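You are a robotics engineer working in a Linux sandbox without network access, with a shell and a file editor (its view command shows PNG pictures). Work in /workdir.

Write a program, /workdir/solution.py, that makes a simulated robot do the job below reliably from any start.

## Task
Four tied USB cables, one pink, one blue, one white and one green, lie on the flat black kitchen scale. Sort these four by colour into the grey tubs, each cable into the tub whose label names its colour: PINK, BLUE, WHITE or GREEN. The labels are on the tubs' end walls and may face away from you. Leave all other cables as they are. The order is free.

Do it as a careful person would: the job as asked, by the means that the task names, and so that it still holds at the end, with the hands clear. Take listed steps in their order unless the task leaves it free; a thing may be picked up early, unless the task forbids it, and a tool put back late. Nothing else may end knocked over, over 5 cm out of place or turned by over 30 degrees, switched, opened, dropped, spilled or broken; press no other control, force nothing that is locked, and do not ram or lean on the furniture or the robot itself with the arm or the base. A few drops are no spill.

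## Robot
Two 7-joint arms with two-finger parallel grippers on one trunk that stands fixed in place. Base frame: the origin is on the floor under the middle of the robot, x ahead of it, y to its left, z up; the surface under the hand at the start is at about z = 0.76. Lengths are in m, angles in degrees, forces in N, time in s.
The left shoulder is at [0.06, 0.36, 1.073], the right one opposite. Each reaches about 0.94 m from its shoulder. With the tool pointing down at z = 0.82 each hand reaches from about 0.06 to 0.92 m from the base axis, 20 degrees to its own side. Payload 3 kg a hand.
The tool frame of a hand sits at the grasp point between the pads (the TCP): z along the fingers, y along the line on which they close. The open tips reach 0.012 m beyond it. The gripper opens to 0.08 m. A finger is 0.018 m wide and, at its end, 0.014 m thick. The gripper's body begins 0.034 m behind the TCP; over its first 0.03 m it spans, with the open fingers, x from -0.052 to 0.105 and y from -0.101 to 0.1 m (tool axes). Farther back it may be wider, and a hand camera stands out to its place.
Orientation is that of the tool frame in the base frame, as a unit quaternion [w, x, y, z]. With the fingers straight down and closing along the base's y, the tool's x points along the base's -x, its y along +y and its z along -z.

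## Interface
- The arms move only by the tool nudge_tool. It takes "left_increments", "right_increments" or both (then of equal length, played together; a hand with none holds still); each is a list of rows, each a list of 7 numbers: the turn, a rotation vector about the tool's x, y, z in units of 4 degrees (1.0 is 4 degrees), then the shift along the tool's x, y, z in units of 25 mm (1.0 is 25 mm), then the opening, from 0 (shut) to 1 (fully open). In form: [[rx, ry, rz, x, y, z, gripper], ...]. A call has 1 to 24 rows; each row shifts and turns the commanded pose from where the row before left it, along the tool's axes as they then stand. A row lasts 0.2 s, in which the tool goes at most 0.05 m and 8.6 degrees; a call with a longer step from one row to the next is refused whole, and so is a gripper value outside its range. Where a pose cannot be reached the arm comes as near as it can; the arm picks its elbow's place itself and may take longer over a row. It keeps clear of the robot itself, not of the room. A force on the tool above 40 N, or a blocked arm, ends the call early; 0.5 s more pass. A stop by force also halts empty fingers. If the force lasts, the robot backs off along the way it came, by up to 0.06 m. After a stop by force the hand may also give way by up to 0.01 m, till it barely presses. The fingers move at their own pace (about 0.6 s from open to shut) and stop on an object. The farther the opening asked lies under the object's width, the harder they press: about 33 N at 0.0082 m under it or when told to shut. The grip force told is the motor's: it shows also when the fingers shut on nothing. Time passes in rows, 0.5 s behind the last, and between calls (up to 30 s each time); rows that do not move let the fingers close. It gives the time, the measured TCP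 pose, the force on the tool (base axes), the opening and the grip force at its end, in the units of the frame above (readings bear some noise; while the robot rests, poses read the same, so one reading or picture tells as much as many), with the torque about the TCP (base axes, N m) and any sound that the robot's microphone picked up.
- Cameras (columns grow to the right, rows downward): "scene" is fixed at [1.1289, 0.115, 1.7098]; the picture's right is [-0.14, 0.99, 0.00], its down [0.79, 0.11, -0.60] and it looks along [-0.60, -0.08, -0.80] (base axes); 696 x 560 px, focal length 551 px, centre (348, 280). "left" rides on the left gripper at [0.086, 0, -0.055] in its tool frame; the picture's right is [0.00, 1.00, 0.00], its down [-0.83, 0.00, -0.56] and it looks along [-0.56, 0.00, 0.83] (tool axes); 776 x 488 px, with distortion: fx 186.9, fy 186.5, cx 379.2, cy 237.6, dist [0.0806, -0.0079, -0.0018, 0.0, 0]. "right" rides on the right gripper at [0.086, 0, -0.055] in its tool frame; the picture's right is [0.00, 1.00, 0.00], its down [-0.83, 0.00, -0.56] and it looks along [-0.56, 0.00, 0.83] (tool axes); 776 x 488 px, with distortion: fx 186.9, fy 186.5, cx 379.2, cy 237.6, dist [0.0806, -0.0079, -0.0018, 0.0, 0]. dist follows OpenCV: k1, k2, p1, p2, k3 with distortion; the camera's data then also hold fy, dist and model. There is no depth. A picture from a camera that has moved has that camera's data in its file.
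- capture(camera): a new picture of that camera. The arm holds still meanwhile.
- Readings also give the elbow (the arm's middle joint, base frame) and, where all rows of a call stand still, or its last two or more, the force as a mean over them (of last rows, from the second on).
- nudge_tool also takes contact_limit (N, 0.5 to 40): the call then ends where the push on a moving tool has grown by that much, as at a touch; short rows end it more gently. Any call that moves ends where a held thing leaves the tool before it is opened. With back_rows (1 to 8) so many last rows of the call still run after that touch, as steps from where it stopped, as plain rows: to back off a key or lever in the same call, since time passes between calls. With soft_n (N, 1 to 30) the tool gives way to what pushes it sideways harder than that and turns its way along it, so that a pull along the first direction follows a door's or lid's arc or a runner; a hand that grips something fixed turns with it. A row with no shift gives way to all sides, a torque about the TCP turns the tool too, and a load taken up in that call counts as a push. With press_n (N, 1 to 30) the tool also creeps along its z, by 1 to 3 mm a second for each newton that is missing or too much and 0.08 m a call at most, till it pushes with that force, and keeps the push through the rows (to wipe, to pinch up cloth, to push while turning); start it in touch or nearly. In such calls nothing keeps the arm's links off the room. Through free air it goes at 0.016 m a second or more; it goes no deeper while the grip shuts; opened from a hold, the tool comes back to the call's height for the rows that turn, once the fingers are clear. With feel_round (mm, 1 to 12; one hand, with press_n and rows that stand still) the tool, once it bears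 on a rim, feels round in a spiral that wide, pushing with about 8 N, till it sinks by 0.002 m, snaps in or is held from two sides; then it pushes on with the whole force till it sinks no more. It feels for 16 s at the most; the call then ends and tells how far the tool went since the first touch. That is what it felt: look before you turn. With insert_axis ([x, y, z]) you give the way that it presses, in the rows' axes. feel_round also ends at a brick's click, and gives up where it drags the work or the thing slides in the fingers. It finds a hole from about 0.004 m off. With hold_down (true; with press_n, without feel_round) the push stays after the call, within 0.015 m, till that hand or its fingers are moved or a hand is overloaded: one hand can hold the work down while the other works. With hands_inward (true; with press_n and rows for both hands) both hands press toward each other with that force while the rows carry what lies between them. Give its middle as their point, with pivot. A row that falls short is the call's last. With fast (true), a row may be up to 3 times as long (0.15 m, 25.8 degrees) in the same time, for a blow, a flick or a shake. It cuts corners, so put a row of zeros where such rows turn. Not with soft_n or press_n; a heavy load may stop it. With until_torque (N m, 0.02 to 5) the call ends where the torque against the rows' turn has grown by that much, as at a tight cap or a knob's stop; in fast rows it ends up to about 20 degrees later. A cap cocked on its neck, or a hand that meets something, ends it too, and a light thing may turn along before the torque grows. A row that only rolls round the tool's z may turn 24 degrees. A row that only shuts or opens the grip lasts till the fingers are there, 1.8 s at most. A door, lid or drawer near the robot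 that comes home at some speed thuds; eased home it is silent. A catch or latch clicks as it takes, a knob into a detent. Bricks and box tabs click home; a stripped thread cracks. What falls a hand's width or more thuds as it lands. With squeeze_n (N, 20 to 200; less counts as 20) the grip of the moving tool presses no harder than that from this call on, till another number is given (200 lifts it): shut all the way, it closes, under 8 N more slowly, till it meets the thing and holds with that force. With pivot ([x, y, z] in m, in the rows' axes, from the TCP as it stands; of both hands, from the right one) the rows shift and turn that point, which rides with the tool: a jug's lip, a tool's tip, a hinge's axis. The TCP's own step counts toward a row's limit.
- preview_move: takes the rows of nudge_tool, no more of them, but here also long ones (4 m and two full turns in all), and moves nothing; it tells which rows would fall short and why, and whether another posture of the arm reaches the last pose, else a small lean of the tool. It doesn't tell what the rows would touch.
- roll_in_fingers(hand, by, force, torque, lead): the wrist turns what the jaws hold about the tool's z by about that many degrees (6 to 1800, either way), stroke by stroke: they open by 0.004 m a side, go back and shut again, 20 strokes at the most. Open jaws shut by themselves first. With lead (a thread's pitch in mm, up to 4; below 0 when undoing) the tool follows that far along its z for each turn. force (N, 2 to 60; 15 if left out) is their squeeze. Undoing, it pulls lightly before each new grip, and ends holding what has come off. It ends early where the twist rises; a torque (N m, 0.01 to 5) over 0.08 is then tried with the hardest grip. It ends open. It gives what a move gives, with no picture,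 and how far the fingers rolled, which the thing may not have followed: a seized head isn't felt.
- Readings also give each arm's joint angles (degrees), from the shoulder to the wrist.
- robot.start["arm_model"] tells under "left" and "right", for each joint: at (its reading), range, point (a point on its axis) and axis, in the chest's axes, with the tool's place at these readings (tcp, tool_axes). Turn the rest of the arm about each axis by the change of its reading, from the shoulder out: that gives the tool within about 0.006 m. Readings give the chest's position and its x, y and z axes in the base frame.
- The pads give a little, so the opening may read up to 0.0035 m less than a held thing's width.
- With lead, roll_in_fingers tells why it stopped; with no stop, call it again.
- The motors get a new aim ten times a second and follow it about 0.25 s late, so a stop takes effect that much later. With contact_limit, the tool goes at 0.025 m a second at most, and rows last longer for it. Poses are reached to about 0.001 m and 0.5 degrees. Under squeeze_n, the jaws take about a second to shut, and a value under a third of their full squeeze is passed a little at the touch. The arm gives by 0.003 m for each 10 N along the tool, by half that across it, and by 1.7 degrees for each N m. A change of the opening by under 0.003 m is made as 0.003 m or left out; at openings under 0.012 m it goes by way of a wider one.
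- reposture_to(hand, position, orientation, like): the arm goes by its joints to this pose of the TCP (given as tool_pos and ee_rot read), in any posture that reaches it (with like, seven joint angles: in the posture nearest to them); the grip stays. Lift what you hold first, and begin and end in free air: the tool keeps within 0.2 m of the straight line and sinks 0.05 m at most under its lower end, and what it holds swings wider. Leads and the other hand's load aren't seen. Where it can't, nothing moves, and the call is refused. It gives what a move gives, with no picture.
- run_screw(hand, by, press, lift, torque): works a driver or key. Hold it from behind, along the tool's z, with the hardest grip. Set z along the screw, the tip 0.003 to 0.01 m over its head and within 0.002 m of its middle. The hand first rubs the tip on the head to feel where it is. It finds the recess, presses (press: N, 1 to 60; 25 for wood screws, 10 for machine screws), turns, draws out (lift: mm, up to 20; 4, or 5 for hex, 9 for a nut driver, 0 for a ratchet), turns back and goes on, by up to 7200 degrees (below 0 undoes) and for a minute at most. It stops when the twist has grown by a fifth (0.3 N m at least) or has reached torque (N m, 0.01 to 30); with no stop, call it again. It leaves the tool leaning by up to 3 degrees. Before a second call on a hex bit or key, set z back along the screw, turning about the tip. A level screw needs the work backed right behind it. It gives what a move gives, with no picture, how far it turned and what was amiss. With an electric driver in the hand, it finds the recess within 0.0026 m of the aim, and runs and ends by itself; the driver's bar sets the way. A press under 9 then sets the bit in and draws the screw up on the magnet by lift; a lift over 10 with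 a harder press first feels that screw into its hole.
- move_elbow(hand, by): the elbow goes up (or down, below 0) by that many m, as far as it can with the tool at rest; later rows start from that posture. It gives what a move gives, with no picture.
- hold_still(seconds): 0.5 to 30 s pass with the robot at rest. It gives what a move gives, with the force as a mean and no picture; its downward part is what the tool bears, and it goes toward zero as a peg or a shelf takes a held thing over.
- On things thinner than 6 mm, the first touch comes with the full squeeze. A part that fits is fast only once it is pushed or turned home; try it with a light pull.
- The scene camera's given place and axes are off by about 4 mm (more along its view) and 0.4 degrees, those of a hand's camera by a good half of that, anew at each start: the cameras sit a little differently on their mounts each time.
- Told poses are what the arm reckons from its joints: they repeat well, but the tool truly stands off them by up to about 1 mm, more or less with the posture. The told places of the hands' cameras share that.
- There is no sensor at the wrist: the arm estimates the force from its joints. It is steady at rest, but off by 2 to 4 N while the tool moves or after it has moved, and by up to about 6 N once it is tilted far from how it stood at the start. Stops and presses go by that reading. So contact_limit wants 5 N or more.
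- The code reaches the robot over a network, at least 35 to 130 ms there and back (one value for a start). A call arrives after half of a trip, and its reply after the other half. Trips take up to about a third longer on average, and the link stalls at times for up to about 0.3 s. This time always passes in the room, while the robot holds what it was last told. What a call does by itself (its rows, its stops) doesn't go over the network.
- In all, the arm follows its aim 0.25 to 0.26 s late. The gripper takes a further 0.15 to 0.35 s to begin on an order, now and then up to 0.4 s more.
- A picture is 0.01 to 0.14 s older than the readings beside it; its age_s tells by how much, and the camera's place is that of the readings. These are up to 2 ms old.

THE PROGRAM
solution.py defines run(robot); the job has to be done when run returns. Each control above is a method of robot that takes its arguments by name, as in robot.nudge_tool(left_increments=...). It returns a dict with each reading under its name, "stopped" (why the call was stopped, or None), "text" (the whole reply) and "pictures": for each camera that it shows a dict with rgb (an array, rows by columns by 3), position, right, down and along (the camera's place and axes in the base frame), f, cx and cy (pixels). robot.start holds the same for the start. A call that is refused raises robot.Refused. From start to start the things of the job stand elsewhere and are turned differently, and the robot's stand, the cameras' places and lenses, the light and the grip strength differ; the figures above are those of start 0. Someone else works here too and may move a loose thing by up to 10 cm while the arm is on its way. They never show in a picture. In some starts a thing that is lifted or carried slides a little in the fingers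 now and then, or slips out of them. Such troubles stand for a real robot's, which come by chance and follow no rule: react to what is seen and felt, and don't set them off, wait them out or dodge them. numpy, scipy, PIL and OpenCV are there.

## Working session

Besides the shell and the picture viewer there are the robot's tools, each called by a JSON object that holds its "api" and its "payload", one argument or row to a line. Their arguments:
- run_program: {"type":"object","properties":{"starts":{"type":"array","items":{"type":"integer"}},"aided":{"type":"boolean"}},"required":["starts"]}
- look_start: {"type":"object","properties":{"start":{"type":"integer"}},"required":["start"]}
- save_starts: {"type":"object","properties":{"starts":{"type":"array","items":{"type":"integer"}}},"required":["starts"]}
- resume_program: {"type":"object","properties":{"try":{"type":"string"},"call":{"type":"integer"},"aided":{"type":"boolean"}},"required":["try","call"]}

Start 0 reads:
time_s: 0.0
left_tool_pos: [0.6222, 0.281, 1.1215]
left_ee_rot: [0.0, 0.0, 1.0, 0.0]
left_contact_force: [0.0, 0.0, 0.0]
left_moment: [0.0, 0.0, 0.0]
left_opening: 0.0799
left_grip_force: 0.2
left_joint angles: [4.0, 1.6, 4.1, 109.0, -0.1, 69.4, 8.1]
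left_elbow: [0.1499, 0.3481, 1.3871]
right_tool_pos: [0.5068, -0.1729, 1.0881]
right_ee_rot: [-0.001, 0.001, 1.0, 0.0]
right_contact_force: [0.0, 0.0, 0.0]
right_moment: [0.0, 0.0, 0.0]
right_opening: 0.0799
right_grip_force: 0.0
right_joint angles: [16.6, -11.5, 5.8, 128.9, 1.3, 62.6, 21.7]
right_elbow: [0.0739, -0.3471, 1.3991]
chest position: [-0.0001, 0.0, 1.0729]
chest axes: [[1.0, -0.0002, 0.0], [0.0002, 1.0, 0.0], [0.0, 0.0, 1.0]]
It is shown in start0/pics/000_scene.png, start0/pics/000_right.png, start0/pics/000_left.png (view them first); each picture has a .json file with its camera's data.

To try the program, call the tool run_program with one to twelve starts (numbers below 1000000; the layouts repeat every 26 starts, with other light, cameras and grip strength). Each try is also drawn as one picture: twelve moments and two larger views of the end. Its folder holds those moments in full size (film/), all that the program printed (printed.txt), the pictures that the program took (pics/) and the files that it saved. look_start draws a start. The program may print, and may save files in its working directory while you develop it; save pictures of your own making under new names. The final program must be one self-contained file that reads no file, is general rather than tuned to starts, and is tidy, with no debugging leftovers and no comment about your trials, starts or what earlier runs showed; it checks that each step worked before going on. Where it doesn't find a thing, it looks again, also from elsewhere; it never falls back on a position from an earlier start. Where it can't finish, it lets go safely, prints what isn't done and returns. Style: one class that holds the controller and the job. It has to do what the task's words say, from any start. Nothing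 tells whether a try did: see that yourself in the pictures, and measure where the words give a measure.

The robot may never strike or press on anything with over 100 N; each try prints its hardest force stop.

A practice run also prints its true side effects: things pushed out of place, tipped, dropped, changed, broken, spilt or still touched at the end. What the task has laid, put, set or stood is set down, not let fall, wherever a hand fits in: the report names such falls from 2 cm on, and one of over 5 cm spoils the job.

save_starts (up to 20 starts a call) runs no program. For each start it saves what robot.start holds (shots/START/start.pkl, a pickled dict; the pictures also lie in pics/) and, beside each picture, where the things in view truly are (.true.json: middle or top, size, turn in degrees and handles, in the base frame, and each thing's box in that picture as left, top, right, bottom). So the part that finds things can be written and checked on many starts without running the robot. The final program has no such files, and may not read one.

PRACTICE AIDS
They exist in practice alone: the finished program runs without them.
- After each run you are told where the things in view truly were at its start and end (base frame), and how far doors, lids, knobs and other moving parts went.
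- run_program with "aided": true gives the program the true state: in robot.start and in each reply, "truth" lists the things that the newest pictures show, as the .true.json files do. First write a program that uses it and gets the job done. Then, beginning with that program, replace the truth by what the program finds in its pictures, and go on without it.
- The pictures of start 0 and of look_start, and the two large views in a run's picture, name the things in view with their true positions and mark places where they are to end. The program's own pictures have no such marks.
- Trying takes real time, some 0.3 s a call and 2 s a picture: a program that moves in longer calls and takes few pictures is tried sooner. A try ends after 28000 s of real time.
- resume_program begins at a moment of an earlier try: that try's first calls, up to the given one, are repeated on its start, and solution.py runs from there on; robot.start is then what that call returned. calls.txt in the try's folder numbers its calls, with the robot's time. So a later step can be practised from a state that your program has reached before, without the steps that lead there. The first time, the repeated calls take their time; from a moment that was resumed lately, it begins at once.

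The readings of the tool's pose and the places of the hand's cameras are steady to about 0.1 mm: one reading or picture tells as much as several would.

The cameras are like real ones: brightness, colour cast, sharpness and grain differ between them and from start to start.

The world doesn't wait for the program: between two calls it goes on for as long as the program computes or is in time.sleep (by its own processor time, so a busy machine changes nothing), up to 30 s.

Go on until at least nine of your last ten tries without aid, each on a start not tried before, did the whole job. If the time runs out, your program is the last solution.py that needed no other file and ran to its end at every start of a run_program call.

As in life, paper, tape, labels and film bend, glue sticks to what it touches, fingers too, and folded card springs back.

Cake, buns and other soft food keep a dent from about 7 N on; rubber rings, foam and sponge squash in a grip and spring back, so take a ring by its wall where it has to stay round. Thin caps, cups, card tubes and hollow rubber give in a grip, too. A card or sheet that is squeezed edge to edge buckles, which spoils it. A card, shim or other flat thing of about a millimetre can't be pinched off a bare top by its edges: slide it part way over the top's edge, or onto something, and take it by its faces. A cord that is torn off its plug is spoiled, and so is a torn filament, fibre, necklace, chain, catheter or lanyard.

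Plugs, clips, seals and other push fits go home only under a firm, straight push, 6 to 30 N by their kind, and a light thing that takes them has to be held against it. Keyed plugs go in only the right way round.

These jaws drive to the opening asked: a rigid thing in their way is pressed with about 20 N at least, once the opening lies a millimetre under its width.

```bash
cd /workdir; ls -laR . | head -50; cat start0/pics/*.json; nproc; free -g; python3 -V; pip list 2>/dev/null
```

```text
.:
total 16
drwxr-xr-x  4 agent agent 4096 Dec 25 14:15 .
drwxr-xr-x 22 root  root  4096 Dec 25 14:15 ..
drwxr-xr-x  2 agent agent 4096 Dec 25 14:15 pics
drwxr-xr-x  3 agent agent 4096 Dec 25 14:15 start0

./pics:
total 8
drwxr-xr-x 2 agent agent 4096 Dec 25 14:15 .
drwxr-xr-x 4 agent agent 4096 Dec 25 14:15 ..

./start0:
total 12
drwxr-xr-x 3 agent agent 4096 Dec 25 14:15 .
drwxr-xr-x 4 agent agent 4096 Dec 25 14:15 ..
drwxr-xr-x 2 agent agent 4096 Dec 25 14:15 pics

./start0/pics:
total 1552
drwxr-xr-x 2 agent agent   4096 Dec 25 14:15 .
drwxr-xr-x 3 agent agent   4096 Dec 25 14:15 ..
-rw-r--r-- 1 agent agent    269 Jan  1  1970 000_left.json
-rw-r--r-- 1 agent agent 496218 Jan  1  1970 000_left.png
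-rw-r--r-- 1 agent agent    270 Jan  1  1970 000_right.json
-rw-r--r-- 1 agent agent 529111 Jan  1  1970 000_right.png
-rw-r--r-- 1 agent agent    197 Jan  1  1970 000_scene.json
-rw-r--r-- 1 agent agent 535024 Jan  1  1970 000_scene.png
{"position": [0.5367, 0.2811, 1.1767], "right": [-0.0003, 1.0, -0.0], "down": [0.8266, 0.0002, 0.5627], "along": [0.5627, 0.0002, -0.8266], "f": 186.9, "cx": 379.2, "cy": 237.6, "fy": 186.5, "dist": [0.0806, -0.0079, -0.0018, 0.0, 0], "model": "radial", "age_s": 0.095}{"position": [0.4205, -0.1735, 1.1428], "right": [-0.0, 1.0, 0.0002], "down": [0.8271, -0.0001, 0.5622], "along": [0.5622, 0.0001, -0.8271], "f": 186.9, "cx": 379.2, "cy": 237.6, "fy": 186.5, "dist": [0.0806, -0.0079, -0.0018, 0.0, 0], "model": "radial", "age_s": 0.108}{"position": [1.1289, 0.115, 1.7098], "right": [-0.1372, 0.9905, 0.0], "down": [0.7908, 0.1095, -0.6021], "along": [-0.5965, -0.0826, -0.7984], "f": 551.2, "cx": 348.0, "cy": 280.0, "age_s": 0.117}2
               total        used        free      shared  buff/cache   available
Mem:               3           0           3           0           0           3
Swap:              0           0           0
Python 3.13.15
```

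View /workdir/start0/pics/000_scene.png

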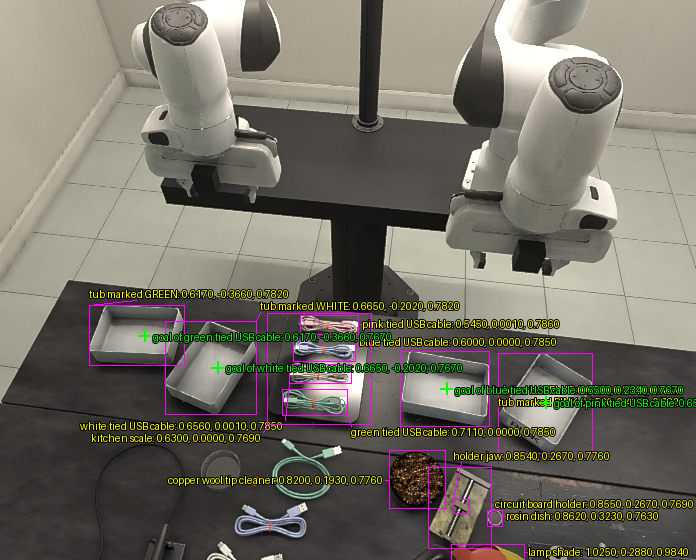

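View /workdir/start0/pics/000_right.png

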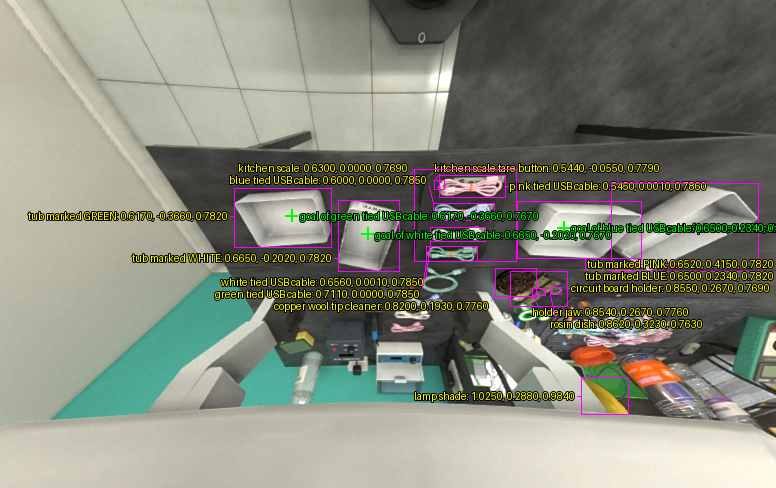

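View /workdir/start0/pics/000_left.png

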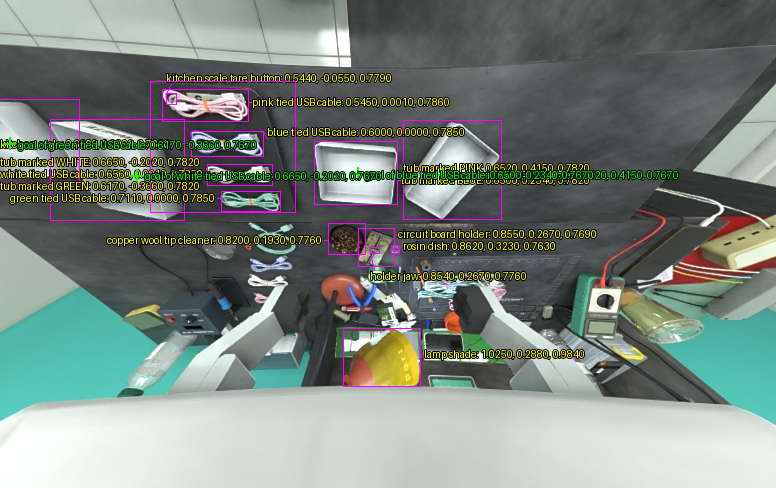

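{"api": "save_starts", "payload": {
  "starts": [0,1,2,3,4,5,6,7,8,9,10,11,12,13,14,15,16,17,18,19]
}}

```text
shots/0: start.pkl, pics/000_scene.true.json, pics/000_right.true.json, pics/000_left.true.json
shots/1: start.pkl, pics/000_scene.true.json, pics/000_right.true.json, pics/000_left.true.json
shots/2: start.pkl, pics/000_scene.true.json, pics/000_right.true.json, pics/000_left.true.json
shots/3: start.pkl, pics/000_scene.true.json, pics/000_right.true.json, pics/000_left.true.json
shots/4: start.pkl, pics/000_scene.true.json, pics/000_right.true.json, pics/000_left.true.json
shots/5: start.pkl, pics/000_scene.true.json, pics/000_right.true.json, pics/000_left.true.json
shots/6: start.pkl, pics/000_scene.true.json, pics/000_right.true.json, pics/000_left.true.json
shots/7: start.pkl, pics/000_scene.true.json, pics/000_right.true.json, pics/000_left.true.json
shots/8: start.pkl, pics/000_scene.true.json, pics/000_right.true.json, pics/000_left.true.json
shots/9: start.pkl, pics/000_scene.true.json, pics/000_right.true.json, pics/000_left.true.json
shots/10: start.pkl, pics/000_scene.true.json, pics/000_right.true.json, pics/000_left.true.json
shots/11: start.pkl, pics/000_scene.true.json, pics/000_right.true.json, pics/000_left.true.json
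shots/12: start.pkl, pics/000_scene.true.json, pics/000_right.true.json, pics/000_left.true.json
shots/13: start.pkl, pics/000_scene.true.json, pics/000_right.true.json, pics/000_left.true.json
shots/14: start.pkl, pics/000_scene.true.json, pics/000_right.true.json, pics/000_left.true.json
shots/15: start.pkl, pics/000_scene.true.json, pics/000_right.true.json, pics/000_left.true.json
shots/16: start.pkl, pics/000_scene.true.json, pics/000_right.true.json, pics/000_left.true.json
shots/17: start.pkl, pics/000_scene.true.json, pics/000_right.true.json, pics/000_left.true.json
shots/18: start.pkl, pics/000_scene.true.json, pics/000_right.true.json, pics/000_left.true.json
shots/19: start.pkl, pics/000_scene.true.json, pics/000_right.true.json, pics/000_left.true.json
```

```bash
cd /workdir; cat shots/0/pics/000_scene.true.json; echo; cat shots/0/pics/000_right.true.json; echo; python3 -c "
import pickle
s=pickle.load(open('shots/0/start.pkl','rb'))
for k,v in s.items():
    if k=='pictures':
        for c,p in v.items(): print(c,{a:(b.shape if a=='rgb' else b) for a,b in p.items()})
    else: print(k,repr(v))
"
```

```text
{"time_s": 0.0, "things": [{"name": "pink tied USB cable", "centre": [0.545, 0.001, 0.786], "size": [0.117, 0.038, 0.013], "yaw": -90.0, "tilt": 1, "foot_top_z": [0.778, 0.794], "box": [300, 315, 358, 334]}, {"name": "tub marked PINK", "centre": [0.652, 0.415, 0.782], "size": [0.105, 0.15, 0.045], "yaw": 59.0, "tilt": 0, "foot_top_z": [0.76, 0.805], "box": [498, 353, 592, 453]}, {"name": "blue tied USB cable", "centre": [0.6, 0.0, 0.785], "size": [0.118, 0.037, 0.013], "yaw": -90.0, "tilt": 0, "foot_top_z": [0.778, 0.791], "box": [293, 340, 355, 361]}, {"name": "tub marked BLUE", "centre": [0.65, 0.234, 0.782], "size": [0.105, 0.15, 0.045], "yaw": 176.0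, "tilt": 0, "foot_top_z": [0.76, 0.805], "box": [400, 351, 489, 426]}, {"name": "white tied USB cable", "centre": [0.656, 0.001, 0.785], "size": [0.116, 0.038, 0.013], "yaw": -90.0, "tilt": 0, "foot_top_z": [0.778, 0.791], "box": [289, 364, 351, 383]}, {"name": "tub marked WHITE", "centre": [0.665, -0.202, 0.782], "size": [0.105, 0.15, 0.045], "yaw": -106.0, "tilt": 0, "foot_top_z": [0.76, 0.805], "box": [165, 321, 256, 414]}, {"name": "green tied USB cable", "centre": [0.711, 0.0, 0.785], "size": [0.118, 0.04, 0.013], "yaw": -90.0, "tilt": 0, "foot_top_z": [0.778, 0.791], "box": [282, 389, 347, 415]}, {"name": "tub marked GREEN", "centre": [0.617, -0.366, 0.782], "size": [0.105, 0.15, 0.045], "yaw": 5.0, "tilt": 0, "foot_top_z": [0.76, 0.805], "box": [89, 305, 184, 365]}, {"name": "kitchen scale tare button", "centre": [0.544, -0.055, 0.779], "handles": [[0.544, -0.055, 0.781]], "moves": "slides", "axis": [0.0, 0.0, -1.0], "now": -0.0, "shut_open": [0.0, 0.002]}, {"name": "kitchen scale", "centre": [0.63, 0.0, 0.769], "size": [0.17, 0.22, 0.018], "yaw": -90.0, "tilt": 0, "foot_top_z": [0.76, 0.778], "box": [267, 313, 371, 424]}, {"name": "copper wool tip cleaner", "centre": [0.82, 0.193, 0.776], "size": [0.094, 0.094, 0.032], "yaw": -90.0, "tilt": 0, "foot_top_z": [0.76, 0.792], "box": [389, 450, 445, 508]}, {"name": "holder jaw", "centre": [0.854, 0.267, 0.776], "handles": [[0.854, 0.267, 0.78]], "moves": "slides", "axis": [0.92, -0.38, 0.0], "now": -0.0, "shut_open": [0.0, 0.03], "box": [453, 499, 469, 513]}, {"name": "circuit board holder", "centre": [0.855, 0.267, 0.769], "size": [0.062, 0.115, 0.018], "yaw": -112.0, "tilt": 0, "foot_top_z": [0.76, 0.778], "box": [428, 467, 491, 548]}, {"name": "lamp shade", "centre": [1.025, 0.288, 0.984], "handles": [[1.081, 0.275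, 0.976]], "moves": "turns", "axis": [0.92, -0.4, 0.0], "pivot": [0.993, 0.218, 1.033], "now": -0.0, "shut_open": [-25.0, 35.0], "box": [451, 544, 524, 560]}, {"name": "rosin dish", "centre": [0.862, 0.323, 0.763], "size": [0.024, 0.024, 0.006], "yaw": -90.0, "tilt": 0, "foot_top_z": [0.76, 0.766], "box": [487, 510, 502, 526]}]}
{"time_s": 0.0, "things": [{"name": "pink tied USB cable", "centre": [0.545, 0.001, 0.786], "size": [0.117, 0.038, 0.013], "yaw": -90.0, "tilt": 1, "foot_top_z": [0.778, 0.794], "box": [439, 175, 505, 197]}, {"name": "tub marked PINK", "centre": [0.652, 0.415, 0.782], "size": [0.105, 0.15, 0.045], "yaw": 59.0, "tilt": 0, "foot_top_z": [0.76, 0.805], "box": [611, 183, 758, 271]}, {"name": "blue tied USB cable", "centre": [0.6, 0.0, 0.785], "size": [0.118, 0.037, 0.013], "yaw": -90.0, "tilt": 0, "foot_top_z": [0.778, 0.791], "box": [433, 203, 494, 220]}, {"name": "tub marked BLUE", "centre": [0.65, 0.234, 0.782], "size": [0.105, 0.15, 0.045], "yaw": 176.0, "tilt": 0, "foot_top_z": [0.76, 0.805], "box": [517, 201, 641, 258]}, {"name": "white tied USB cable", "centre": [0.656, 0.001, 0.785], "size": [0.116, 0.038, 0.013], "yaw": -90.0, "tilt": 0, "foot_top_z": [0.778, 0.791], "box": [430, 227, 485, 241]}, {"name": "tub marked WHITE", "centre": [0.665, -0.202, 0.782], "size": [0.105, 0.15, 0.045], "yaw": -106.0, "tilt": 0, "foot_top_z": [0.76, 0.805], "box": [338, 200, 399, 271]}, {"name": "green tied USB cable", "centre": [0.711, 0.0, 0.785], "size": [0.118, 0.04, 0.013], "yaw": -90.0, "tilt": 0, "foot_top_z": [0.778, 0.791], "box": [426, 246, 477, 261]}, {"name": "tub marked GREEN", "centre": [0.617, -0.366, 0.782], "size": [0.105, 0.15, 0.045], "yaw": 5.0, "tilt": 0, "foot_top_z": [0.76, 0.805], "box": [234, 188, 331, 247]}, {"name": "kitchen scale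 tare button", "centre": [0.544, -0.055, 0.779], "handles": [[0.544, -0.055, 0.781]], "moves": "slides", "axis": [0.0, 0.0, -1.0], "now": -0.0, "shut_open": [0.0, 0.002], "box": [434, 180, 444, 189]}, {"name": "kitchen scale", "centre": [0.63, 0.0, 0.769], "size": [0.17, 0.22, 0.018], "yaw": -90.0, "tilt": 0, "foot_top_z": [0.76, 0.778], "box": [414, 169, 516, 261]}, {"name": "copper wool tip cleaner", "centre": [0.82, 0.193, 0.776], "size": [0.094, 0.094, 0.032], "yaw": -90.0, "tilt": 0, "foot_top_z": [0.76, 0.792], "box": [495, 268, 536, 296]}, {"name": "holder jaw", "centre": [0.854, 0.267, 0.776], "handles": [[0.854, 0.267, 0.78]], "moves": "slides", "axis": [0.92, -0.38, 0.0], "now": -0.0, "shut_open": [0.0, 0.03], "box": [532, 288, 545, 295]}, {"name": "circuit board holder", "centre": [0.855, 0.267, 0.769], "size": [0.062, 0.115, 0.018], "yaw": -112.0, "tilt": 0, "foot_top_z": [0.76, 0.778], "box": [510, 271, 567, 306]}, {"name": "lamp shade", "centre": [1.025, 0.288, 0.984], "handles": [[1.081, 0.275, 0.976]], "moves": "turns", "axis": [0.92, -0.4, 0.0], "pivot": [0.993, 0.218, 1.033], "now": -0.0, "shut_open": [-25.0, 35.0], "box": [581, 377, 628, 414]}, {"name": "rosin dish", "centre": [0.862, 0.323, 0.763], "size": [0.024, 0.024, 0.006], "yaw": -90.0, "tilt": 0, "foot_top_z": [0.76, 0.766], "box": [550, 287, 561, 294]}]}
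stopped None
text 'time_s: 0.0\nleft_tool_pos: [0.6222, 0.281, 1.1215]\nleft_ee_rot: [0.0, 0.0, 1.0, 0.0]\nleft_contact_force: [0.0, 0.0, 0.0]\nleft_moment: [0.0, 0.0, 0.0]\nleft_opening: 0.0799\nleft_grip_force: 0.2\nleft_joint angles: [4.0, 1.6, 4.1, 109.0, -0.1, 69.4, 8.1]\nleft_elbow: [0.1499, 0.3481, 1.3871]\nright_tool_pos: [0.5068, -0.1729, 1.0881]\nright_ee_rot: [-0.001, 0.001, 1.0, 0.0]\nright_contact_force: [0.0, 0.0, 0.0]\nright_moment: [0.0, 0.0, 0.0]\nright_opening: 0.0799\nright_grip_force: 0.0\nright_joint angles: [16.6, -11.5, 5.8, 128.9, 1.3, 62.6, 21.7]\nright_elbow: [0.0739, -0.3471, 1.3991]\nchest position: [-0.0001, 0.0, 1.0729]\nchest axes: [[1.0, -0.0002, 0.0], [0.0002, 1.0, 0.0], [0.0, 0.0, 1.0]]'
time_s 0.0
left_tool_pos [0.6222, 0.281, 1.1215]
left_ee_rot [0.0, 0.0, 1.0, 0.0]
left_contact_force [0.0, 0.0, 0.0]
left_moment [0.0, 0.0, 0.0]
left_opening 0.0799
left_grip_force 0.2
left_joint angles [4.0, 1.6, 4.1, 109.0, -0.1, 69.4, 8.1]
left_elbow [0.1499, 0.3481, 1.3871]
right_tool_pos [0.5068, -0.1729, 1.0881]
right_ee_rot [-0.001, 0.001, 1.0, 0.0]
right_contact_force [0.0, 0.0, 0.0]
right_moment [0.0, 0.0, 0.0]
right_opening 0.0799
right_grip_force 0.0
right_joint angles [16.6, -11.5, 5.8, 128.9, 1.3, 62.6, 21.7]
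right_elbow [0.0739, -0.3471, 1.3991]
chest position [-0.0001, 0.0, 1.0729]
chest axes [[1.0, -0.0002, 0.0], [0.0002, 1.0, 0.0], [0.0, 0.0, 1.0]]
scene {'position': array([1.1289, 0.115 , 1.7098]), 'right': array([-0.1372,  0.9905,  0.    ]), 'down': array([ 0.7908,  0.1095, -0.6021]), 'along': array([-0.5965, -0.0826, -0.7984]), 'f': 551.2, 'cx': 348.0, 'cy': 280.0, 'age_s': 0.117, 'rgb': (560, 696, 3)}
right {'position': array([ 0.4205, -0.1735,  1.1428]), 'right': array([-0.e+00,  1.e+00,  2.e-04]), 'down': array([ 8.271e-01, -1.000e-04,  5.622e-01]), 'along': array([ 5.622e-01,  1.000e-04, -8.271e-01]), 'f': 186.9, 'cx': 379.2, 'cy': 237.6, 'fy': 186.5, 'dist': array([ 0.0806, -0.0079, -0.0018,  0.    ,  0.    ]), 'model': 'radial', 'age_s': 0.108, 'rgb': (488, 776, 3)}
left {'position': array([0.5367, 0.2811, 1.1767]), 'right': array([-3.e-04,  1.e+00, -0.e+00]), 'down': array([8.266e-01, 2.000e-04, 5.627e-01]), 'along': array([ 5.627e-01,  2.000e-04, -8.266e-01]), 'f': 186.9, 'cx': 379.2, 'cy': 237.6, 'fy': 186.5, 'dist': array([ 0.0806, -0.0079, -0.0018,  0.    ,  0.    ]), 'model': 'radial', 'age_s': 0.095, 'rgb': (488, 776, 3)}
arm_model {'left': {'at': [3.96, 1.59, 4.09, 109.03, -0.13, 69.41, 8.09], 'range': [[-164.0, 164.0], [-99.0, 99.0], [-164.0, 164.0], [6.0, 174.0], [-164.0, 164.0], [-33.0, 179.0], [-209.0, 119.0]], 'point': [[0.06, 0.36, 0.0], [0.06, 0.36, 0.0], [0.0687, 0.3594, 0.3159], [0.1504, 0.3478, 0.3136], [0.535, 0.2934, 0.2556], [0.535, 0.2934, 0.2556], [0.6221, 0.281, 0.1486]], 'axis': [[0.0, 0.0, -1.0], [0.0691, 0.9976, 0.0], [-0.0276, 0.0019, -0.9996], [0.14, 0.9902, -0.002], [-0.9266, 0.1317, 0.3521], [0.1408, 0.99, 0.0002], [0.0004, -0.0002, 1.0]], 'slides': [False, False, False, False, False, False, False], 'tcp': [0.622, 0.281, 0.0486], 'tool_axes':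 [[-1.0, 0.0, 0.0004], [0.0, 1.0, 0.0002], [-0.0004, 0.0002, -1.0]]}, 'right': {'at': [16.58, -11.53, 5.83, 128.94, 1.35, 62.6, 21.71], 'range': [[-164.0, 164.0], [-99.0, 99.0], [-164.0, 164.0], [6.0, 174.0], [-164.0, 164.0], [-33.0, 179.0], [-209.0, 119.0]], 'point': [[0.06, -0.36, 0.0], [0.06, -0.36, 0.0], [-0.0006, -0.378, 0.3096], [0.0741, -0.3471, 0.326], [0.4254, -0.2053, 0.2222], [0.4254, -0.2053, 0.2222], [0.5071, -0.1728, 0.1151]], 'axis': [[0.0, 0.0, 1.0], [-0.2853, 0.9584, 0.0], [-0.1916, -0.057, 0.9798], [-0.3792, 0.9251, -0.0203], [0.8246, 0.3279, -0.4611], [-0.3693, 0.9293, 0.0006], [-0.0011, 0.0002, -1.0]], 'slides': [False, False, False, False, False, False, False], 'tcp': [0.5069, -0.1728, 0.0151], 'tool_axes': [[-1.0, 0.0007, 0.0011], [0.0007, 1.0, 0.0002], [-0.0011, 0.0002, -1.0]]}}
```

{"api": "save_starts", "payload": {
  "starts": [20,21,22,23,24,25]
}}

```text
shots/20: start.pkl, pics/000_scene.true.json, pics/000_right.true.json, pics/000_left.true.json
shots/21: start.pkl, pics/000_scene.true.json, pics/000_right.true.json, pics/000_left.true.json
shots/22: start.pkl, pics/000_scene.true.json, pics/000_right.true.json, pics/000_left.true.json
shots/23: start.pkl, pics/000_scene.true.json, pics/000_right.true.json, pics/000_left.true.json
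shots/24: start.pkl, pics/000_scene.true.json, pics/000_right.true.json, pics/000_left.true.json
shots/25: start.pkl, pics/000_scene.true.json, pics/000_right.true.json, pics/000_left.true.json
```

```bash
cd /workdir; mkdir -p dev out; cat > dev/common.py <<'E'
import pickle, json, numpy as np, cv2, glob, os
def load(n):
    s=pickle.load(open(f'/workdir/shots/{n}/start.pkl','rb'))
    t={}
    for c in ('scene','left','right'):
        for th in json.load(open(f'/workdir/shots/{n}/pics/000_{c}.true.json'))['things']:
            t[th['name']]=th
    return s,t
def save(name,rgb):
    cv2.imwrite(f'/workdir/out/{name}.png',cv2.cvtColor(np.ascontiguousarray(rgb),cv2.COLOR_RGB2BGR))
def grid(ims,cols):
    h=max(i.shape[0] for i in ims); w=max(i.shape[1] for i in ims)
    rows=(len(ims)+cols-1)//cols
    o=np.zeros((rows*h,cols*w,3),np.uint8)
    for k,i in enumerate(ims):
        if i.ndim==2: i=np.dstack([i]*3)
        o[k//cols*h:k//cols*h+i.shape[0],k%cols*w:k%cols*w+i.shape[1]]=i
    return o
E
cd dev; python3 -c "
from common import *
ims=[]
for n in range(26):
    s,t=load(n)
    c=s['scene']
    print(n,'cam',c['position'],c['along'],c['f'],c['rgb'].shape,'L',s['left_tool_pos'],'R',s['right_tool_pos'], s['left']['f'], s['right']['f'],s['left']['rgb'].shape)
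    for k,v in t.items():
        if 'tub' in k or 'cable' in k or k=='kitchen scale': print('    ',k,v['centre'],v['size'],v['yaw'],v['foot_top_z'])
    im=c['rgb'].copy(); cv2.putText(im,str(n),(10,30),0,1,(255,0,0),2); ims.append(im)
for k in range(0,26,6): save(f'scenes{k}',grid(ims[k:k+6],3))
"
```

```text
Traceback (most recent call last):
  File "<string>", line 6, in <module>
    c=s['scene']
      ~^^^^^^^^^
KeyError: 'scene'
```

```bash
cd /workdir/dev; python3 -c "
from common import *
ims=[]
for n in range(26):
    s,t=load(n)
    P=s['pictures'];c=P['scene']
    print(n,'cam',c['position'],c['along'],c['f'],c['rgb'].shape,'L',s['left_tool_pos'],'R',s['right_tool_pos'], P['left']['f'], P['right']['f'],P['left']['rgb'].shape, s['chest position'])
    for k,v in t.items():
        if 'tub' in k or 'cable' in k or k=='kitchen scale': print('    ',k,v['centre'],v['size'],v['yaw'],v['foot_top_z'])
    im=c['rgb'].copy(); cv2.putText(im,str(n),(10,30),0,1,(255,0,0),2); ims.append(im)
for k in range(0,26,6): save(f'scenes{k}',grid(ims[k:k+6],3))
"
```

```text
0 cam [1.1289 0.115  1.7098] [-0.5965 -0.0826 -0.7984] 551.2 (560, 696, 3) L [0.6222, 0.281, 1.1215] R [0.5068, -0.1729, 1.0881] 186.9 186.9 (488, 776, 3) [-0.0001, 0.0, 1.0729]
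     pink tied USB cable [0.545, 0.001, 0.786] [0.117, 0.038, 0.013] -90.0 [0.778, 0.794]
     tub marked PINK [0.652, 0.415, 0.782] [0.105, 0.15, 0.045] 59.0 [0.76, 0.805]
     blue tied USB cable [0.6, 0.0, 0.785] [0.118, 0.037, 0.013] -90.0 [0.778, 0.791]
     tub marked BLUE [0.65, 0.234, 0.782] [0.105, 0.15, 0.045] 176.0 [0.76, 0.805]
     white tied USB cable [0.656, 0.001, 0.785] [0.116, 0.038, 0.013] -90.0 [0.778, 0.791]
     tub marked WHITE [0.665, -0.202, 0.782] [0.105, 0.15, 0.045] -106.0 [0.76, 0.805]
     green tied USB cable [0.711, 0.0, 0.785] [0.118, 0.04, 0.013] -90.0 [0.778, 0.791]
     tub marked GREEN [0.617, -0.366, 0.782] [0.105, 0.15, 0.045] 5.0 [0.76, 0.805]
     kitchen scale [0.63, 0.0, 0.769] [0.17, 0.22, 0.018] -90.0 [0.76, 0.778]
1 cam [1.1119 0.6099 1.4695] [-0.5801 -0.5713 -0.5807] 643.2 (560, 696, 3) L [0.6024, 0.1927, 1.0611] R [0.5643, -0.2961, 1.1158] 186.9 186.9 (488, 776, 3) [-0.0, -0.0001, 1.0728]
     pink tied USB cable [0.545, 0.001, 0.786] [0.117, 0.038, 0.013] -90.0 [0.778, 0.794]
     tub marked PINK [0.625, 0.365, 0.782] [0.105, 0.15, 0.045] 14.0 [0.76, 0.805]
     blue tied USB cable [0.6, 0.0, 0.785] [0.118, 0.037, 0.013] -90.0 [0.778, 0.791]
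     tub marked BLUE [0.657, 0.181, 0.782] [0.105, 0.15, 0.045] 8.0 [0.76, 0.805]
     white tied USB cable [0.656, 0.001, 0.785] [0.116, 0.038, 0.013] -90.0 [0.778, 0.791]
     tub marked WHITE [0.65, -0.18, 0.782] [0.105, 0.15, 0.045] -90.0 [0.76, 0.805]
     green tied USB cable [0.715, -0.011, 0.785] [0.118, 0.04, 0.013] -82.0 [0.778, 0.791]
     tub marked GREEN [0.689, -0.352, 0.782] [0.105, 0.15, 0.045] 115.0 [0.76, 0.805]
     kitchen scale [0.63, 0.0, 0.769] [0.17, 0.22, 0.018] -90.0 [0.76, 0.778]
2 cam [ 1.0963 -0.5061  1.5059] [-0.5224  0.5141 -0.6802] 561.3 (560, 696, 3) L [0.4733, 0.2052, 1.0987] R [0.5292, -0.2743, 1.1084] 186.9 186.9 (488, 776, 3) [-0.0002, -0.0, 1.073]
     pink tied USB cable [0.545, 0.001, 0.786] [0.117, 0.038, 0.013] -90.0 [0.778, 0.794]
     tub marked PINK [0.678, 0.369, 0.782] [0.105, 0.15, 0.045] 55.0 [0.76, 0.805]
     blue tied USB cable [0.6, 0.0, 0.785] [0.118, 0.037, 0.013] -90.0 [0.778, 0.791]
     tub marked BLUE [0.65, 0.18, 0.782] [0.105, 0.15, 0.045] -90.0 [0.76, 0.805]
     white tied USB cable [0.656, 0.001, 0.785] [0.116, 0.038, 0.013] -90.0 [0.778, 0.791]
     tub marked WHITE [0.65, -0.18, 0.782] [0.105, 0.15, 0.045] -90.0 [0.76, 0.805]
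     green tied USB cable [0.711, 0.0, 0.785] [0.118, 0.04, 0.013] -90.0 [0.778, 0.791]
     tub marked GREEN [0.636, -0.342, 0.782] [0.105, 0.15, 0.045] -104.0 [0.76, 0.805]
     kitchen scale [0.63, 0.0, 0.769] [0.17, 0.22, 0.018] -90.0 [0.76, 0.778]
3 cam [1.1824 0.0108 1.6133] [-0.6755 -0.0523 -0.7355] 583.5 (560, 696, 3) L [0.6237, 0.2087, 1.0802] R [0.446, -0.2626, 1.1015] 186.9 186.9 (488, 776, 3) [0.0, 0.0001, 1.0732]
     pink tied USB cable [0.545, -0.049, 0.786] [0.117, 0.038, 0.013] -90.0 [0.778, 0.794]
     tub marked PINK [0.642, 0.305, 0.782] [0.105, 0.15, 0.045] -72.0 [0.76, 0.805]
     blue tied USB cable [0.6, -0.05, 0.785] [0.118, 0.037, 0.013] -90.0 [0.778, 0.791]
     tub marked BLUE [0.654, 0.152, 0.782] [0.105, 0.15, 0.045] 97.0 [0.76, 0.805]
     white tied USB cable [0.656, -0.049, 0.785] [0.116, 0.038, 0.013] -90.0 [0.778, 0.791]
     tub marked WHITE [0.682, -0.24, 0.782] [0.105, 0.15, 0.045] -80.0 [0.76, 0.805]
     green tied USB cable [0.711, -0.05, 0.785] [0.118, 0.04, 0.013] -90.0 [0.778, 0.791]
     tub marked GREEN [0.65, -0.38, 0.782] [0.105, 0.15, 0.045] -90.0 [0.76, 0.805]
     kitchen scale [0.63, -0.05, 0.769] [0.17, 0.22, 0.018] -90.0 [0.76, 0.778]
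4 cam [0.8696 0.6874 1.5887] [-0.3611 -0.5799 -0.7303] 574.9 (560, 696, 3) L [0.5225, 0.3338, 1.1168] R [0.5092, -0.121, 1.1233] 186.9 186.9 (488, 776, 3) [0.0, -0.0001, 1.0731]
     pink tied USB cable [0.54, 0.068, 0.785] [0.117, 0.038, 0.013] -91.0 [0.778, 0.791]
     tub marked PINK [0.661, 0.427, 0.782] [0.105, 0.15, 0.045] 69.0 [0.76, 0.805]
     blue tied USB cable [0.6, 0.05, 0.785] [0.118, 0.037, 0.013] -90.0 [0.778, 0.791]
     tub marked BLUE [0.621, 0.221, 0.782] [0.105, 0.15, 0.045] -96.0 [0.76, 0.805]
     white tied USB cable [0.656, 0.051, 0.785] [0.116, 0.038, 0.013] -90.0 [0.778, 0.791]
     tub marked WHITE [0.65, -0.13, 0.782] [0.105, 0.15, 0.045] -90.0 [0.76, 0.805]
     green tied USB cable [0.711, 0.051, 0.785] [0.118, 0.04, 0.013] -90.0 [0.778, 0.791]
     tub marked GREEN [0.642, -0.284, 0.782] [0.105, 0.15, 0.045] 163.0 [0.76, 0.805]
     kitchen scale [0.63, 0.05, 0.769] [0.17, 0.22, 0.018] -90.0 [0.76, 0.778]
5 cam [ 1.113  -0.0159  1.7005] [-0.599  -0.0356 -0.7999] 664.1 (560, 696, 3) L [0.6344, 0.213, 1.0807] R [0.6435, -0.2438, 1.0348] 186.9 186.9 (488, 776, 3) [-0.0, -0.0, 1.0731]
     pink tied USB cable [0.543, 0.028, 0.785] [0.117, 0.038, 0.013] 96.0 [0.778, 0.791]
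     tub marked PINK [0.628, 0.324, 0.782] [0.105, 0.15, 0.045] -100.0 [0.76, 0.805]
     blue tied USB cable [0.6, 0.0, 0.785] [0.118, 0.037, 0.013] -90.0 [0.778, 0.791]
     tub marked BLUE [0.635, 0.167, 0.782] [0.105, 0.15, 0.045] -83.0 [0.76, 0.805]
     white tied USB cable [0.656, 0.001, 0.785] [0.116, 0.038, 0.013] -90.0 [0.778, 0.791]
     tub marked WHITE [0.639, -0.18, 0.782] [0.105, 0.15, 0.045] -85.0 [0.76, 0.805]
     green tied USB cable [0.711, 0.0, 0.785] [0.118, 0.04, 0.013] -90.0 [0.778, 0.791]
     tub marked GREEN [0.688, -0.343, 0.782] [0.105, 0.15, 0.045] -18.0 [0.76, 0.805]
     kitchen scale [0.63, 0.0, 0.769] [0.17, 0.22, 0.018] -90.0 [0.76, 0.778]
6 cam [ 1.1509 -0.2001  1.721 ] [-0.5133  0.224  -0.8285] 614.1 (560, 696, 3) L [0.4882, 0.2319, 1.0581] R [0.5422, -0.2433, 1.1222] 186.9 186.9 (488, 776, 3) [0.0001, -0.0, 1.0731]
     pink tied USB cable [0.595, 0.001, 0.786] [0.117, 0.038, 0.013] -90.0 [0.778, 0.794]
     tub marked PINK [0.712, 0.411, 0.782] [0.105, 0.15, 0.045] 61.0 [0.76, 0.805]
     blue tied USB cable [0.65, 0.0, 0.785] [0.118, 0.037, 0.013] -90.0 [0.778, 0.791]
     tub marked BLUE [0.683, 0.222, 0.782] [0.105, 0.15, 0.045] 16.0 [0.76, 0.805]
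     white tied USB cable [0.706, 0.001, 0.785] [0.116, 0.038, 0.013] -90.0 [0.778, 0.791]
     tub marked WHITE [0.7, -0.18, 0.782] [0.105, 0.15, 0.045] -90.0 [0.76, 0.805]
     green tied USB cable [0.761, 0.0, 0.785] [0.118, 0.04, 0.013] -90.0 [0.778, 0.791]
     tub marked GREEN [0.709, -0.343, 0.782] [0.105, 0.15, 0.045] 61.0 [0.76, 0.805]
     kitchen scale [0.68, 0.0, 0.769] [0.17, 0.22, 0.018] -90.0 [0.76, 0.778]
7 cam [ 1.0932 -0.6451  1.4438] [-0.5367  0.574  -0.6185] 557.8 (560, 696, 3) L [0.5667, 0.3064, 1.0793] R [0.5011, -0.239, 1.1173] 186.9 186.9 (488, 776, 3) [0.0, -0.0, 1.0732]
     pink tied USB cable [0.595, 0.001, 0.786] [0.117, 0.038, 0.013] -90.0 [0.778, 0.794]
     tub marked PINK [0.67, 0.4, 0.782] [0.105, 0.15, 0.045] -111.0 [0.76, 0.805]
     blue tied USB cable [0.65, 0.0, 0.785] [0.118, 0.037, 0.013] -90.0 [0.778, 0.791]
     tub marked BLUE [0.73, 0.185, 0.782] [0.105, 0.15, 0.045] 169.0 [0.76, 0.805]
     white tied USB cable [0.706, 0.001, 0.785] [0.116, 0.038, 0.013] -90.0 [0.778, 0.791]
     tub marked WHITE [0.7, -0.18, 0.782] [0.105, 0.15, 0.045] -90.0 [0.76, 0.805]
     green tied USB cable [0.761, 0.0, 0.785] [0.118, 0.04, 0.013] -90.0 [0.778, 0.791]
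     tub marked GREEN [0.68, -0.353, 0.782] [0.105, 0.15, 0.045] -50.0 [0.76, 0.805]
     kitchen scale [0.68, 0.0, 0.769] [0.17, 0.22, 0.018] -90.0 [0.76, 0.778]
8 cam [ 1.1549 -0.8261  1.7453] [-0.4699  0.5694 -0.6745] 753.4 (560, 696, 3) L [0.5934, 0.2876, 1.1215] R [0.5151, -0.1817, 1.0284] 186.9 186.9 (488, 776, 3) [0.0002, 0.0, 1.0728]
     pink tied USB cable [0.545, 0.001, 0.786] [0.117, 0.038, 0.013] -90.0 [0.778, 0.794]
     tub marked PINK [0.644, 0.308, 0.782] [0.105, 0.15, 0.045] 46.0 [0.76, 0.805]
     blue tied USB cable [0.6, 0.0, 0.785] [0.118, 0.037, 0.013] -90.0 [0.778, 0.791]
     tub marked BLUE [0.66, 0.152, 0.782] [0.105, 0.15, 0.045] -91.0 [0.76, 0.805]
     white tied USB cable [0.656, 0.001, 0.785] [0.116, 0.038, 0.013] -90.0 [0.778, 0.791]
     tub marked WHITE [0.65, -0.18, 0.782] [0.105, 0.15, 0.045] -90.0 [0.76, 0.805]
     green tied USB cable [0.711, 0.0, 0.785] [0.118, 0.04, 0.013] -90.0 [0.778, 0.791]
     tub marked GREEN [0.658, -0.347, 0.782] [0.105, 0.15, 0.045] 117.0 [0.76, 0.805]
     kitchen scale [0.63, 0.0, 0.769] [0.17, 0.22, 0.018] -90.0 [0.76, 0.778]
9 cam [0.0382 0.7537 1.4561] [ 0.5443 -0.6415 -0.5405] 700.7 (560, 696, 3) L [0.5238, 0.2447, 1.1082] R [0.4948, -0.1709, 1.0239] 186.9 186.9 (488, 776, 3) [0.0, -0.0, 1.0732]
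     pink tied USB cable [0.545, 0.051, 0.786] [0.117, 0.038, 0.013] -90.0 [0.778, 0.794]
     tub marked PINK [0.674, 0.437, 0.782] [0.105, 0.15, 0.045] -164.0 [0.76, 0.805]
     blue tied USB cable [0.6, 0.05, 0.785] [0.118, 0.037, 0.013] -90.0 [0.778, 0.791]
     tub marked BLUE [0.661, 0.237, 0.782] [0.105, 0.15, 0.045] -176.0 [0.76, 0.805]
     white tied USB cable [0.656, 0.051, 0.785] [0.116, 0.038, 0.013] -90.0 [0.778, 0.791]
     tub marked WHITE [0.65, -0.13, 0.782] [0.105, 0.15, 0.045] -90.0 [0.76, 0.805]
     green tied USB cable [0.711, 0.051, 0.785] [0.118, 0.04, 0.013] -90.0 [0.778, 0.791]
     tub marked GREEN [0.644, -0.302, 0.782] [0.105, 0.15, 0.045] -136.0 [0.76, 0.805]
     kitchen scale [0.63, 0.05, 0.769] [0.17, 0.22, 0.018] -90.0 [0.76, 0.778]
10 cam [1.0212 0.362  1.6998] [-0.4818 -0.3245 -0.814 ] 619.5 (560, 696, 3) L [0.6125, 0.2857, 1.1216] R [0.465, -0.2286, 1.0644] 186.9 186.9 (488, 776, 3) [-0.0, 0.0002, 1.0729]
     pink tied USB cable [0.545, 0.001, 0.786] [0.117, 0.038, 0.013] -90.0 [0.778, 0.794]
     tub marked PINK [0.621, 0.361, 0.782] [0.105, 0.15, 0.045] -136.0 [0.76, 0.805]
     blue tied USB cable [0.6, 0.0, 0.785] [0.118, 0.037, 0.013] -90.0 [0.778, 0.791]
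     tub marked BLUE [0.65, 0.18, 0.782] [0.105, 0.15, 0.045] -90.0 [0.76, 0.805]
     white tied USB cable [0.656, 0.001, 0.785] [0.116, 0.038, 0.013] -90.0 [0.778, 0.791]
     tub marked WHITE [0.65, -0.18, 0.782] [0.105, 0.15, 0.045] -90.0 [0.76, 0.805]
     green tied USB cable [0.711, 0.0, 0.785] [0.118, 0.04, 0.013] -90.0 [0.778, 0.791]
     tub marked GREEN [0.645, -0.367, 0.782] [0.105, 0.15, 0.045] -163.0 [0.76, 0.805]
     kitchen scale [0.63, 0.0, 0.769] [0.17, 0.22, 0.018] -90.0 [0.76, 0.778]
11 cam [ 1.0645 -0.1694  1.7479] [-0.4889  0.1884 -0.8517] 558.3 (560, 696, 3) L [0.5152, 0.2826, 1.1112] R [0.5587, -0.2422, 1.0312] 186.9 186.9 (488, 776, 3) [0.0, 0.0001, 1.0731]
     pink tied USB cable [0.545, 0.001, 0.786] [0.117, 0.038, 0.013] -90.0 [0.778, 0.794]
     tub marked PINK [0.66, 0.432, 0.782] [0.105, 0.15, 0.045] -15.0 [0.76, 0.805]
     blue tied USB cable [0.6, 0.0, 0.785] [0.118, 0.037, 0.013] -90.0 [0.778, 0.791]
     tub marked BLUE [0.663, 0.237, 0.782] [0.105, 0.15, 0.045] 7.0 [0.76, 0.805]
     white tied USB cable [0.656, 0.001, 0.785] [0.116, 0.038, 0.013] -90.0 [0.778, 0.791]
     tub marked WHITE [0.65, -0.18, 0.782] [0.105, 0.15, 0.045] -90.0 [0.76, 0.805]
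     green tied USB cable [0.711, 0.0, 0.785] [0.118, 0.04, 0.013] -90.0 [0.778, 0.791]
     tub marked GREEN [0.64, -0.361, 0.782] [0.105, 0.15, 0.045] -176.0 [0.76, 0.805]
     kitchen scale [0.63, 0.0, 0.769] [0.17, 0.22, 0.018] -90.0 [0.76, 0.778]
12 cam [ 0.955  -0.3456  1.7318] [-0.4215  0.2692 -0.866 ] 608.9 (560, 696, 3) L [0.5443, 0.1667, 1.0641] R [0.5311, -0.2905, 1.0227] 186.9 186.9 (488, 776, 3) [-0.0001, 0.0, 1.073]
     pink tied USB cable [0.495, -0.049, 0.786] [0.117, 0.038, 0.013] -90.0 [0.778, 0.794]
     tub marked PINK [0.601, 0.338, 0.782] [0.105, 0.15, 0.045] 52.0 [0.76, 0.805]
     blue tied USB cable [0.55, -0.05, 0.785] [0.118, 0.037, 0.013] -90.0 [0.778, 0.791]
     tub marked BLUE [0.6, 0.13, 0.782] [0.105, 0.15, 0.045] -90.0 [0.76, 0.805]
     white tied USB cable [0.606, -0.049, 0.785] [0.116, 0.038, 0.013] -90.0 [0.778, 0.791]
     tub marked WHITE [0.6, -0.23, 0.782] [0.105, 0.15, 0.045] -90.0 [0.76, 0.805]
     green tied USB cable [0.67, -0.072, 0.785] [0.118, 0.04, 0.013] 83.0 [0.778, 0.791]
     tub marked GREEN [0.589, -0.397, 0.782] [0.105, 0.15, 0.045] -111.0 [0.76, 0.805]
     kitchen scale [0.58, -0.05, 0.769] [0.17, 0.22, 0.018] -90.0 [0.76, 0.778]
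13 cam [ 1.1623 -0.2465  1.6646] [-0.5469  0.2453 -0.8005] 600.4 (560, 696, 3) L [0.5562, 0.2262, 1.043] R [0.5694, -0.2129, 1.0624] 186.9 186.9 (488, 776, 3) [0.0, -0.0, 1.0731]
     pink tied USB cable [0.595, 0.001, 0.786] [0.117, 0.038, 0.013] -90.0 [0.778, 0.794]
     tub marked PINK [0.684, 0.397, 0.782] [0.105, 0.15, 0.045] 38.0 [0.76, 0.805]
     blue tied USB cable [0.65, 0.0, 0.785] [0.118, 0.037, 0.013] -90.0 [0.778, 0.791]
     tub marked BLUE [0.7, 0.18, 0.782] [0.105, 0.15, 0.045] -90.0 [0.76, 0.805]
     white tied USB cable [0.706, 0.001, 0.785] [0.116, 0.038, 0.013] -90.0 [0.778, 0.791]
     tub marked WHITE [0.7, -0.18, 0.782] [0.105, 0.15, 0.045] -90.0 [0.76, 0.805]
     green tied USB cable [0.761, 0.0, 0.785] [0.118, 0.04, 0.013] -90.0 [0.778, 0.791]
     tub marked GREEN [0.67, -0.335, 0.782] [0.105, 0.15, 0.045] -121.0 [0.76, 0.805]
     kitchen scale [0.68, 0.0, 0.769] [0.17, 0.22, 0.018] -90.0 [0.76, 0.778]
14 cam [ 1.3237 -0.3099  1.5357] [-0.6974  0.2296 -0.6789] 631.6 (560, 696, 3) L [0.6448, 0.1989, 1.122] R [0.5857, -0.2686, 1.126] 186.9 186.9 (488, 776, 3) [0.0, -0.0001, 1.0728]
     pink tied USB cable [0.595, -0.049, 0.786] [0.117, 0.038, 0.013] -90.0 [0.778, 0.794]
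     tub marked PINK [0.735, 0.262, 0.782] [0.105, 0.15, 0.045] -172.0 [0.76, 0.805]
     blue tied USB cable [0.65, -0.05, 0.785] [0.118, 0.037, 0.013] -90.0 [0.778, 0.791]
     tub marked BLUE [0.683, 0.107, 0.782] [0.105, 0.15, 0.045] 84.0 [0.76, 0.805]
     white tied USB cable [0.703, -0.025, 0.785] [0.116, 0.038, 0.013] 91.0 [0.778, 0.791]
     tub marked WHITE [0.74, -0.233, 0.782] [0.105, 0.15, 0.045] -85.0 [0.76, 0.805]
     green tied USB cable [0.761, -0.05, 0.785] [0.118, 0.04, 0.013] -90.0 [0.778, 0.791]
     tub marked GREEN [0.739, -0.419, 0.782] [0.105, 0.15, 0.045] -141.0 [0.76, 0.805]
     kitchen scale [0.68, -0.05, 0.769] [0.17, 0.22, 0.018] -90.0 [0.76, 0.778]
15 cam [ 1.0965 -0.1958  1.6661] [-0.6133  0.1882 -0.7671] 633.6 (560, 696, 3) L [0.6105, 0.3328, 1.1113] R [0.5354, -0.2524, 1.0719] 186.9 186.9 (488, 776, 3) [0.0003, -0.0, 1.0731]
     pink tied USB cable [0.495, 0.001, 0.786] [0.117, 0.038, 0.013] -90.0 [0.778, 0.794]
     tub marked PINK [0.574, 0.413, 0.782] [0.105, 0.15, 0.045] 150.0 [0.76, 0.805]
     blue tied USB cable [0.55, 0.0, 0.785] [0.118, 0.037, 0.013] -90.0 [0.778, 0.791]
     tub marked BLUE [0.574, 0.193, 0.782] [0.105, 0.15, 0.045] 176.0 [0.76, 0.805]
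     white tied USB cable [0.606, 0.001, 0.785] [0.116, 0.038, 0.013] -90.0 [0.778, 0.791]
     tub marked WHITE [0.574, -0.187, 0.782] [0.105, 0.15, 0.045] -112.0 [0.76, 0.805]
     green tied USB cable [0.661, 0.001, 0.785] [0.118, 0.04, 0.013] -90.0 [0.778, 0.791]
     tub marked GREEN [0.567, -0.354, 0.782] [0.105, 0.15, 0.045] 69.0 [0.76, 0.805]
     kitchen scale [0.58, 0.0, 0.769] [0.17, 0.22, 0.018] -90.0 [0.76, 0.778]
16 cam [ 1.0578 -0.2853  1.6742] [-0.5228  0.2562 -0.813 ] 605.7 (560, 696, 3) L [0.477, 0.2078, 1.0168] R [0.5199, -0.2296, 1.017] 186.9 186.9 (488, 776, 3) [-0.0001, -0.0, 1.0731]
     pink tied USB cable [0.495, 0.001, 0.786] [0.117, 0.038, 0.013] -90.0 [0.778, 0.794]
     tub marked PINK [0.588, 0.383, 0.782] [0.105, 0.15, 0.045] -100.0 [0.76, 0.805]
     blue tied USB cable [0.55, 0.0, 0.785] [0.118, 0.037, 0.013] -90.0 [0.778, 0.791]
     tub marked BLUE [0.6, 0.18, 0.782] [0.105, 0.15, 0.045] -90.0 [0.76, 0.805]
     white tied USB cable [0.606, 0.001, 0.785] [0.116, 0.038, 0.013] -90.0 [0.778, 0.791]
     tub marked WHITE [0.595, -0.199, 0.782] [0.105, 0.15, 0.045] 103.0 [0.76, 0.805]
     green tied USB cable [0.661, 0.001, 0.785] [0.118, 0.04, 0.013] -90.0 [0.778, 0.791]
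     tub marked GREEN [0.611, -0.36, 0.782] [0.105, 0.15, 0.045] 111.0 [0.76, 0.805]
     kitchen scale [0.58, 0.0, 0.769] [0.17, 0.22, 0.018] -90.0 [0.76, 0.778]
17 cam [1.0278 0.795  1.8884] [-0.3934 -0.5566 -0.7317] 769.3 (560, 696, 3) L [0.5025, 0.2645, 1.075] R [0.5917, -0.2741, 1.0932] 186.9 186.9 (488, 776, 3) [-0.0, 0.0, 1.073]
     pink tied USB cable [0.545, 0.001, 0.786] [0.117, 0.038, 0.013] -90.0 [0.778, 0.794]
     tub marked PINK [0.621, 0.397, 0.782] [0.105, 0.15, 0.045] -76.0 [0.76, 0.805]
     blue tied USB cable [0.6, 0.0, 0.785] [0.118, 0.037, 0.013] -90.0 [0.778, 0.791]
     tub marked BLUE [0.633, 0.161, 0.782] [0.105, 0.15, 0.045] 88.0 [0.76, 0.805]
     white tied USB cable [0.656, 0.001, 0.785] [0.116, 0.038, 0.013] -90.0 [0.778, 0.791]
     tub marked WHITE [0.658, -0.194, 0.782] [0.105, 0.15, 0.045] -89.0 [0.76, 0.805]
     green tied USB cable [0.711, 0.0, 0.785] [0.118, 0.04, 0.013] -90.0 [0.778, 0.791]
     tub marked GREEN [0.621, -0.371, 0.782] [0.105, 0.15, 0.045] 142.0 [0.76, 0.805]
     kitchen scale [0.63, 0.0, 0.769] [0.17, 0.22, 0.018] -90.0 [0.76, 0.778]
18 cam [ 0.0118 -0.7363  1.4498] [ 0.572   0.6232 -0.5333] 708.7 (560, 696, 3) L [0.4884, 0.1835, 1.0926] R [0.6083, -0.2508, 1.065] 186.9 186.9 (488, 776, 3) [-0.0001, -0.0, 1.0731]
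     pink tied USB cable [0.495, -0.049, 0.786] [0.117, 0.038, 0.013] -90.0 [0.778, 0.794]
     tub marked PINK [0.644, 0.307, 0.782] [0.105, 0.15, 0.045] -97.0 [0.76, 0.805]
     blue tied USB cable [0.55, -0.05, 0.785] [0.118, 0.037, 0.013] -90.0 [0.778, 0.791]
     tub marked BLUE [0.577, 0.126, 0.782] [0.105, 0.15, 0.045] -71.0 [0.76, 0.805]
     white tied USB cable [0.606, -0.049, 0.785] [0.116, 0.038, 0.013] -90.0 [0.778, 0.791]
     tub marked WHITE [0.6, -0.23, 0.782] [0.105, 0.15, 0.045] -90.0 [0.76, 0.805]
     green tied USB cable [0.661, -0.05, 0.785] [0.118, 0.04, 0.013] -90.0 [0.778, 0.791]
     tub marked GREEN [0.639, -0.395, 0.782] [0.105, 0.15, 0.045] -148.0 [0.76, 0.805]
     kitchen scale [0.58, -0.05, 0.769] [0.17, 0.22, 0.018] -90.0 [0.76, 0.778]Traceback (most recent call last):
  File "<string>", line 9, in <module>
    if 'tub' in k or 'cable' in k or k=='kitchen scale': print('    ',k,v['centre'],v['size'],v['yaw'],v['foot_top_z'])
                                                                                    ~^^^^^^^^
KeyError: 'size'
```

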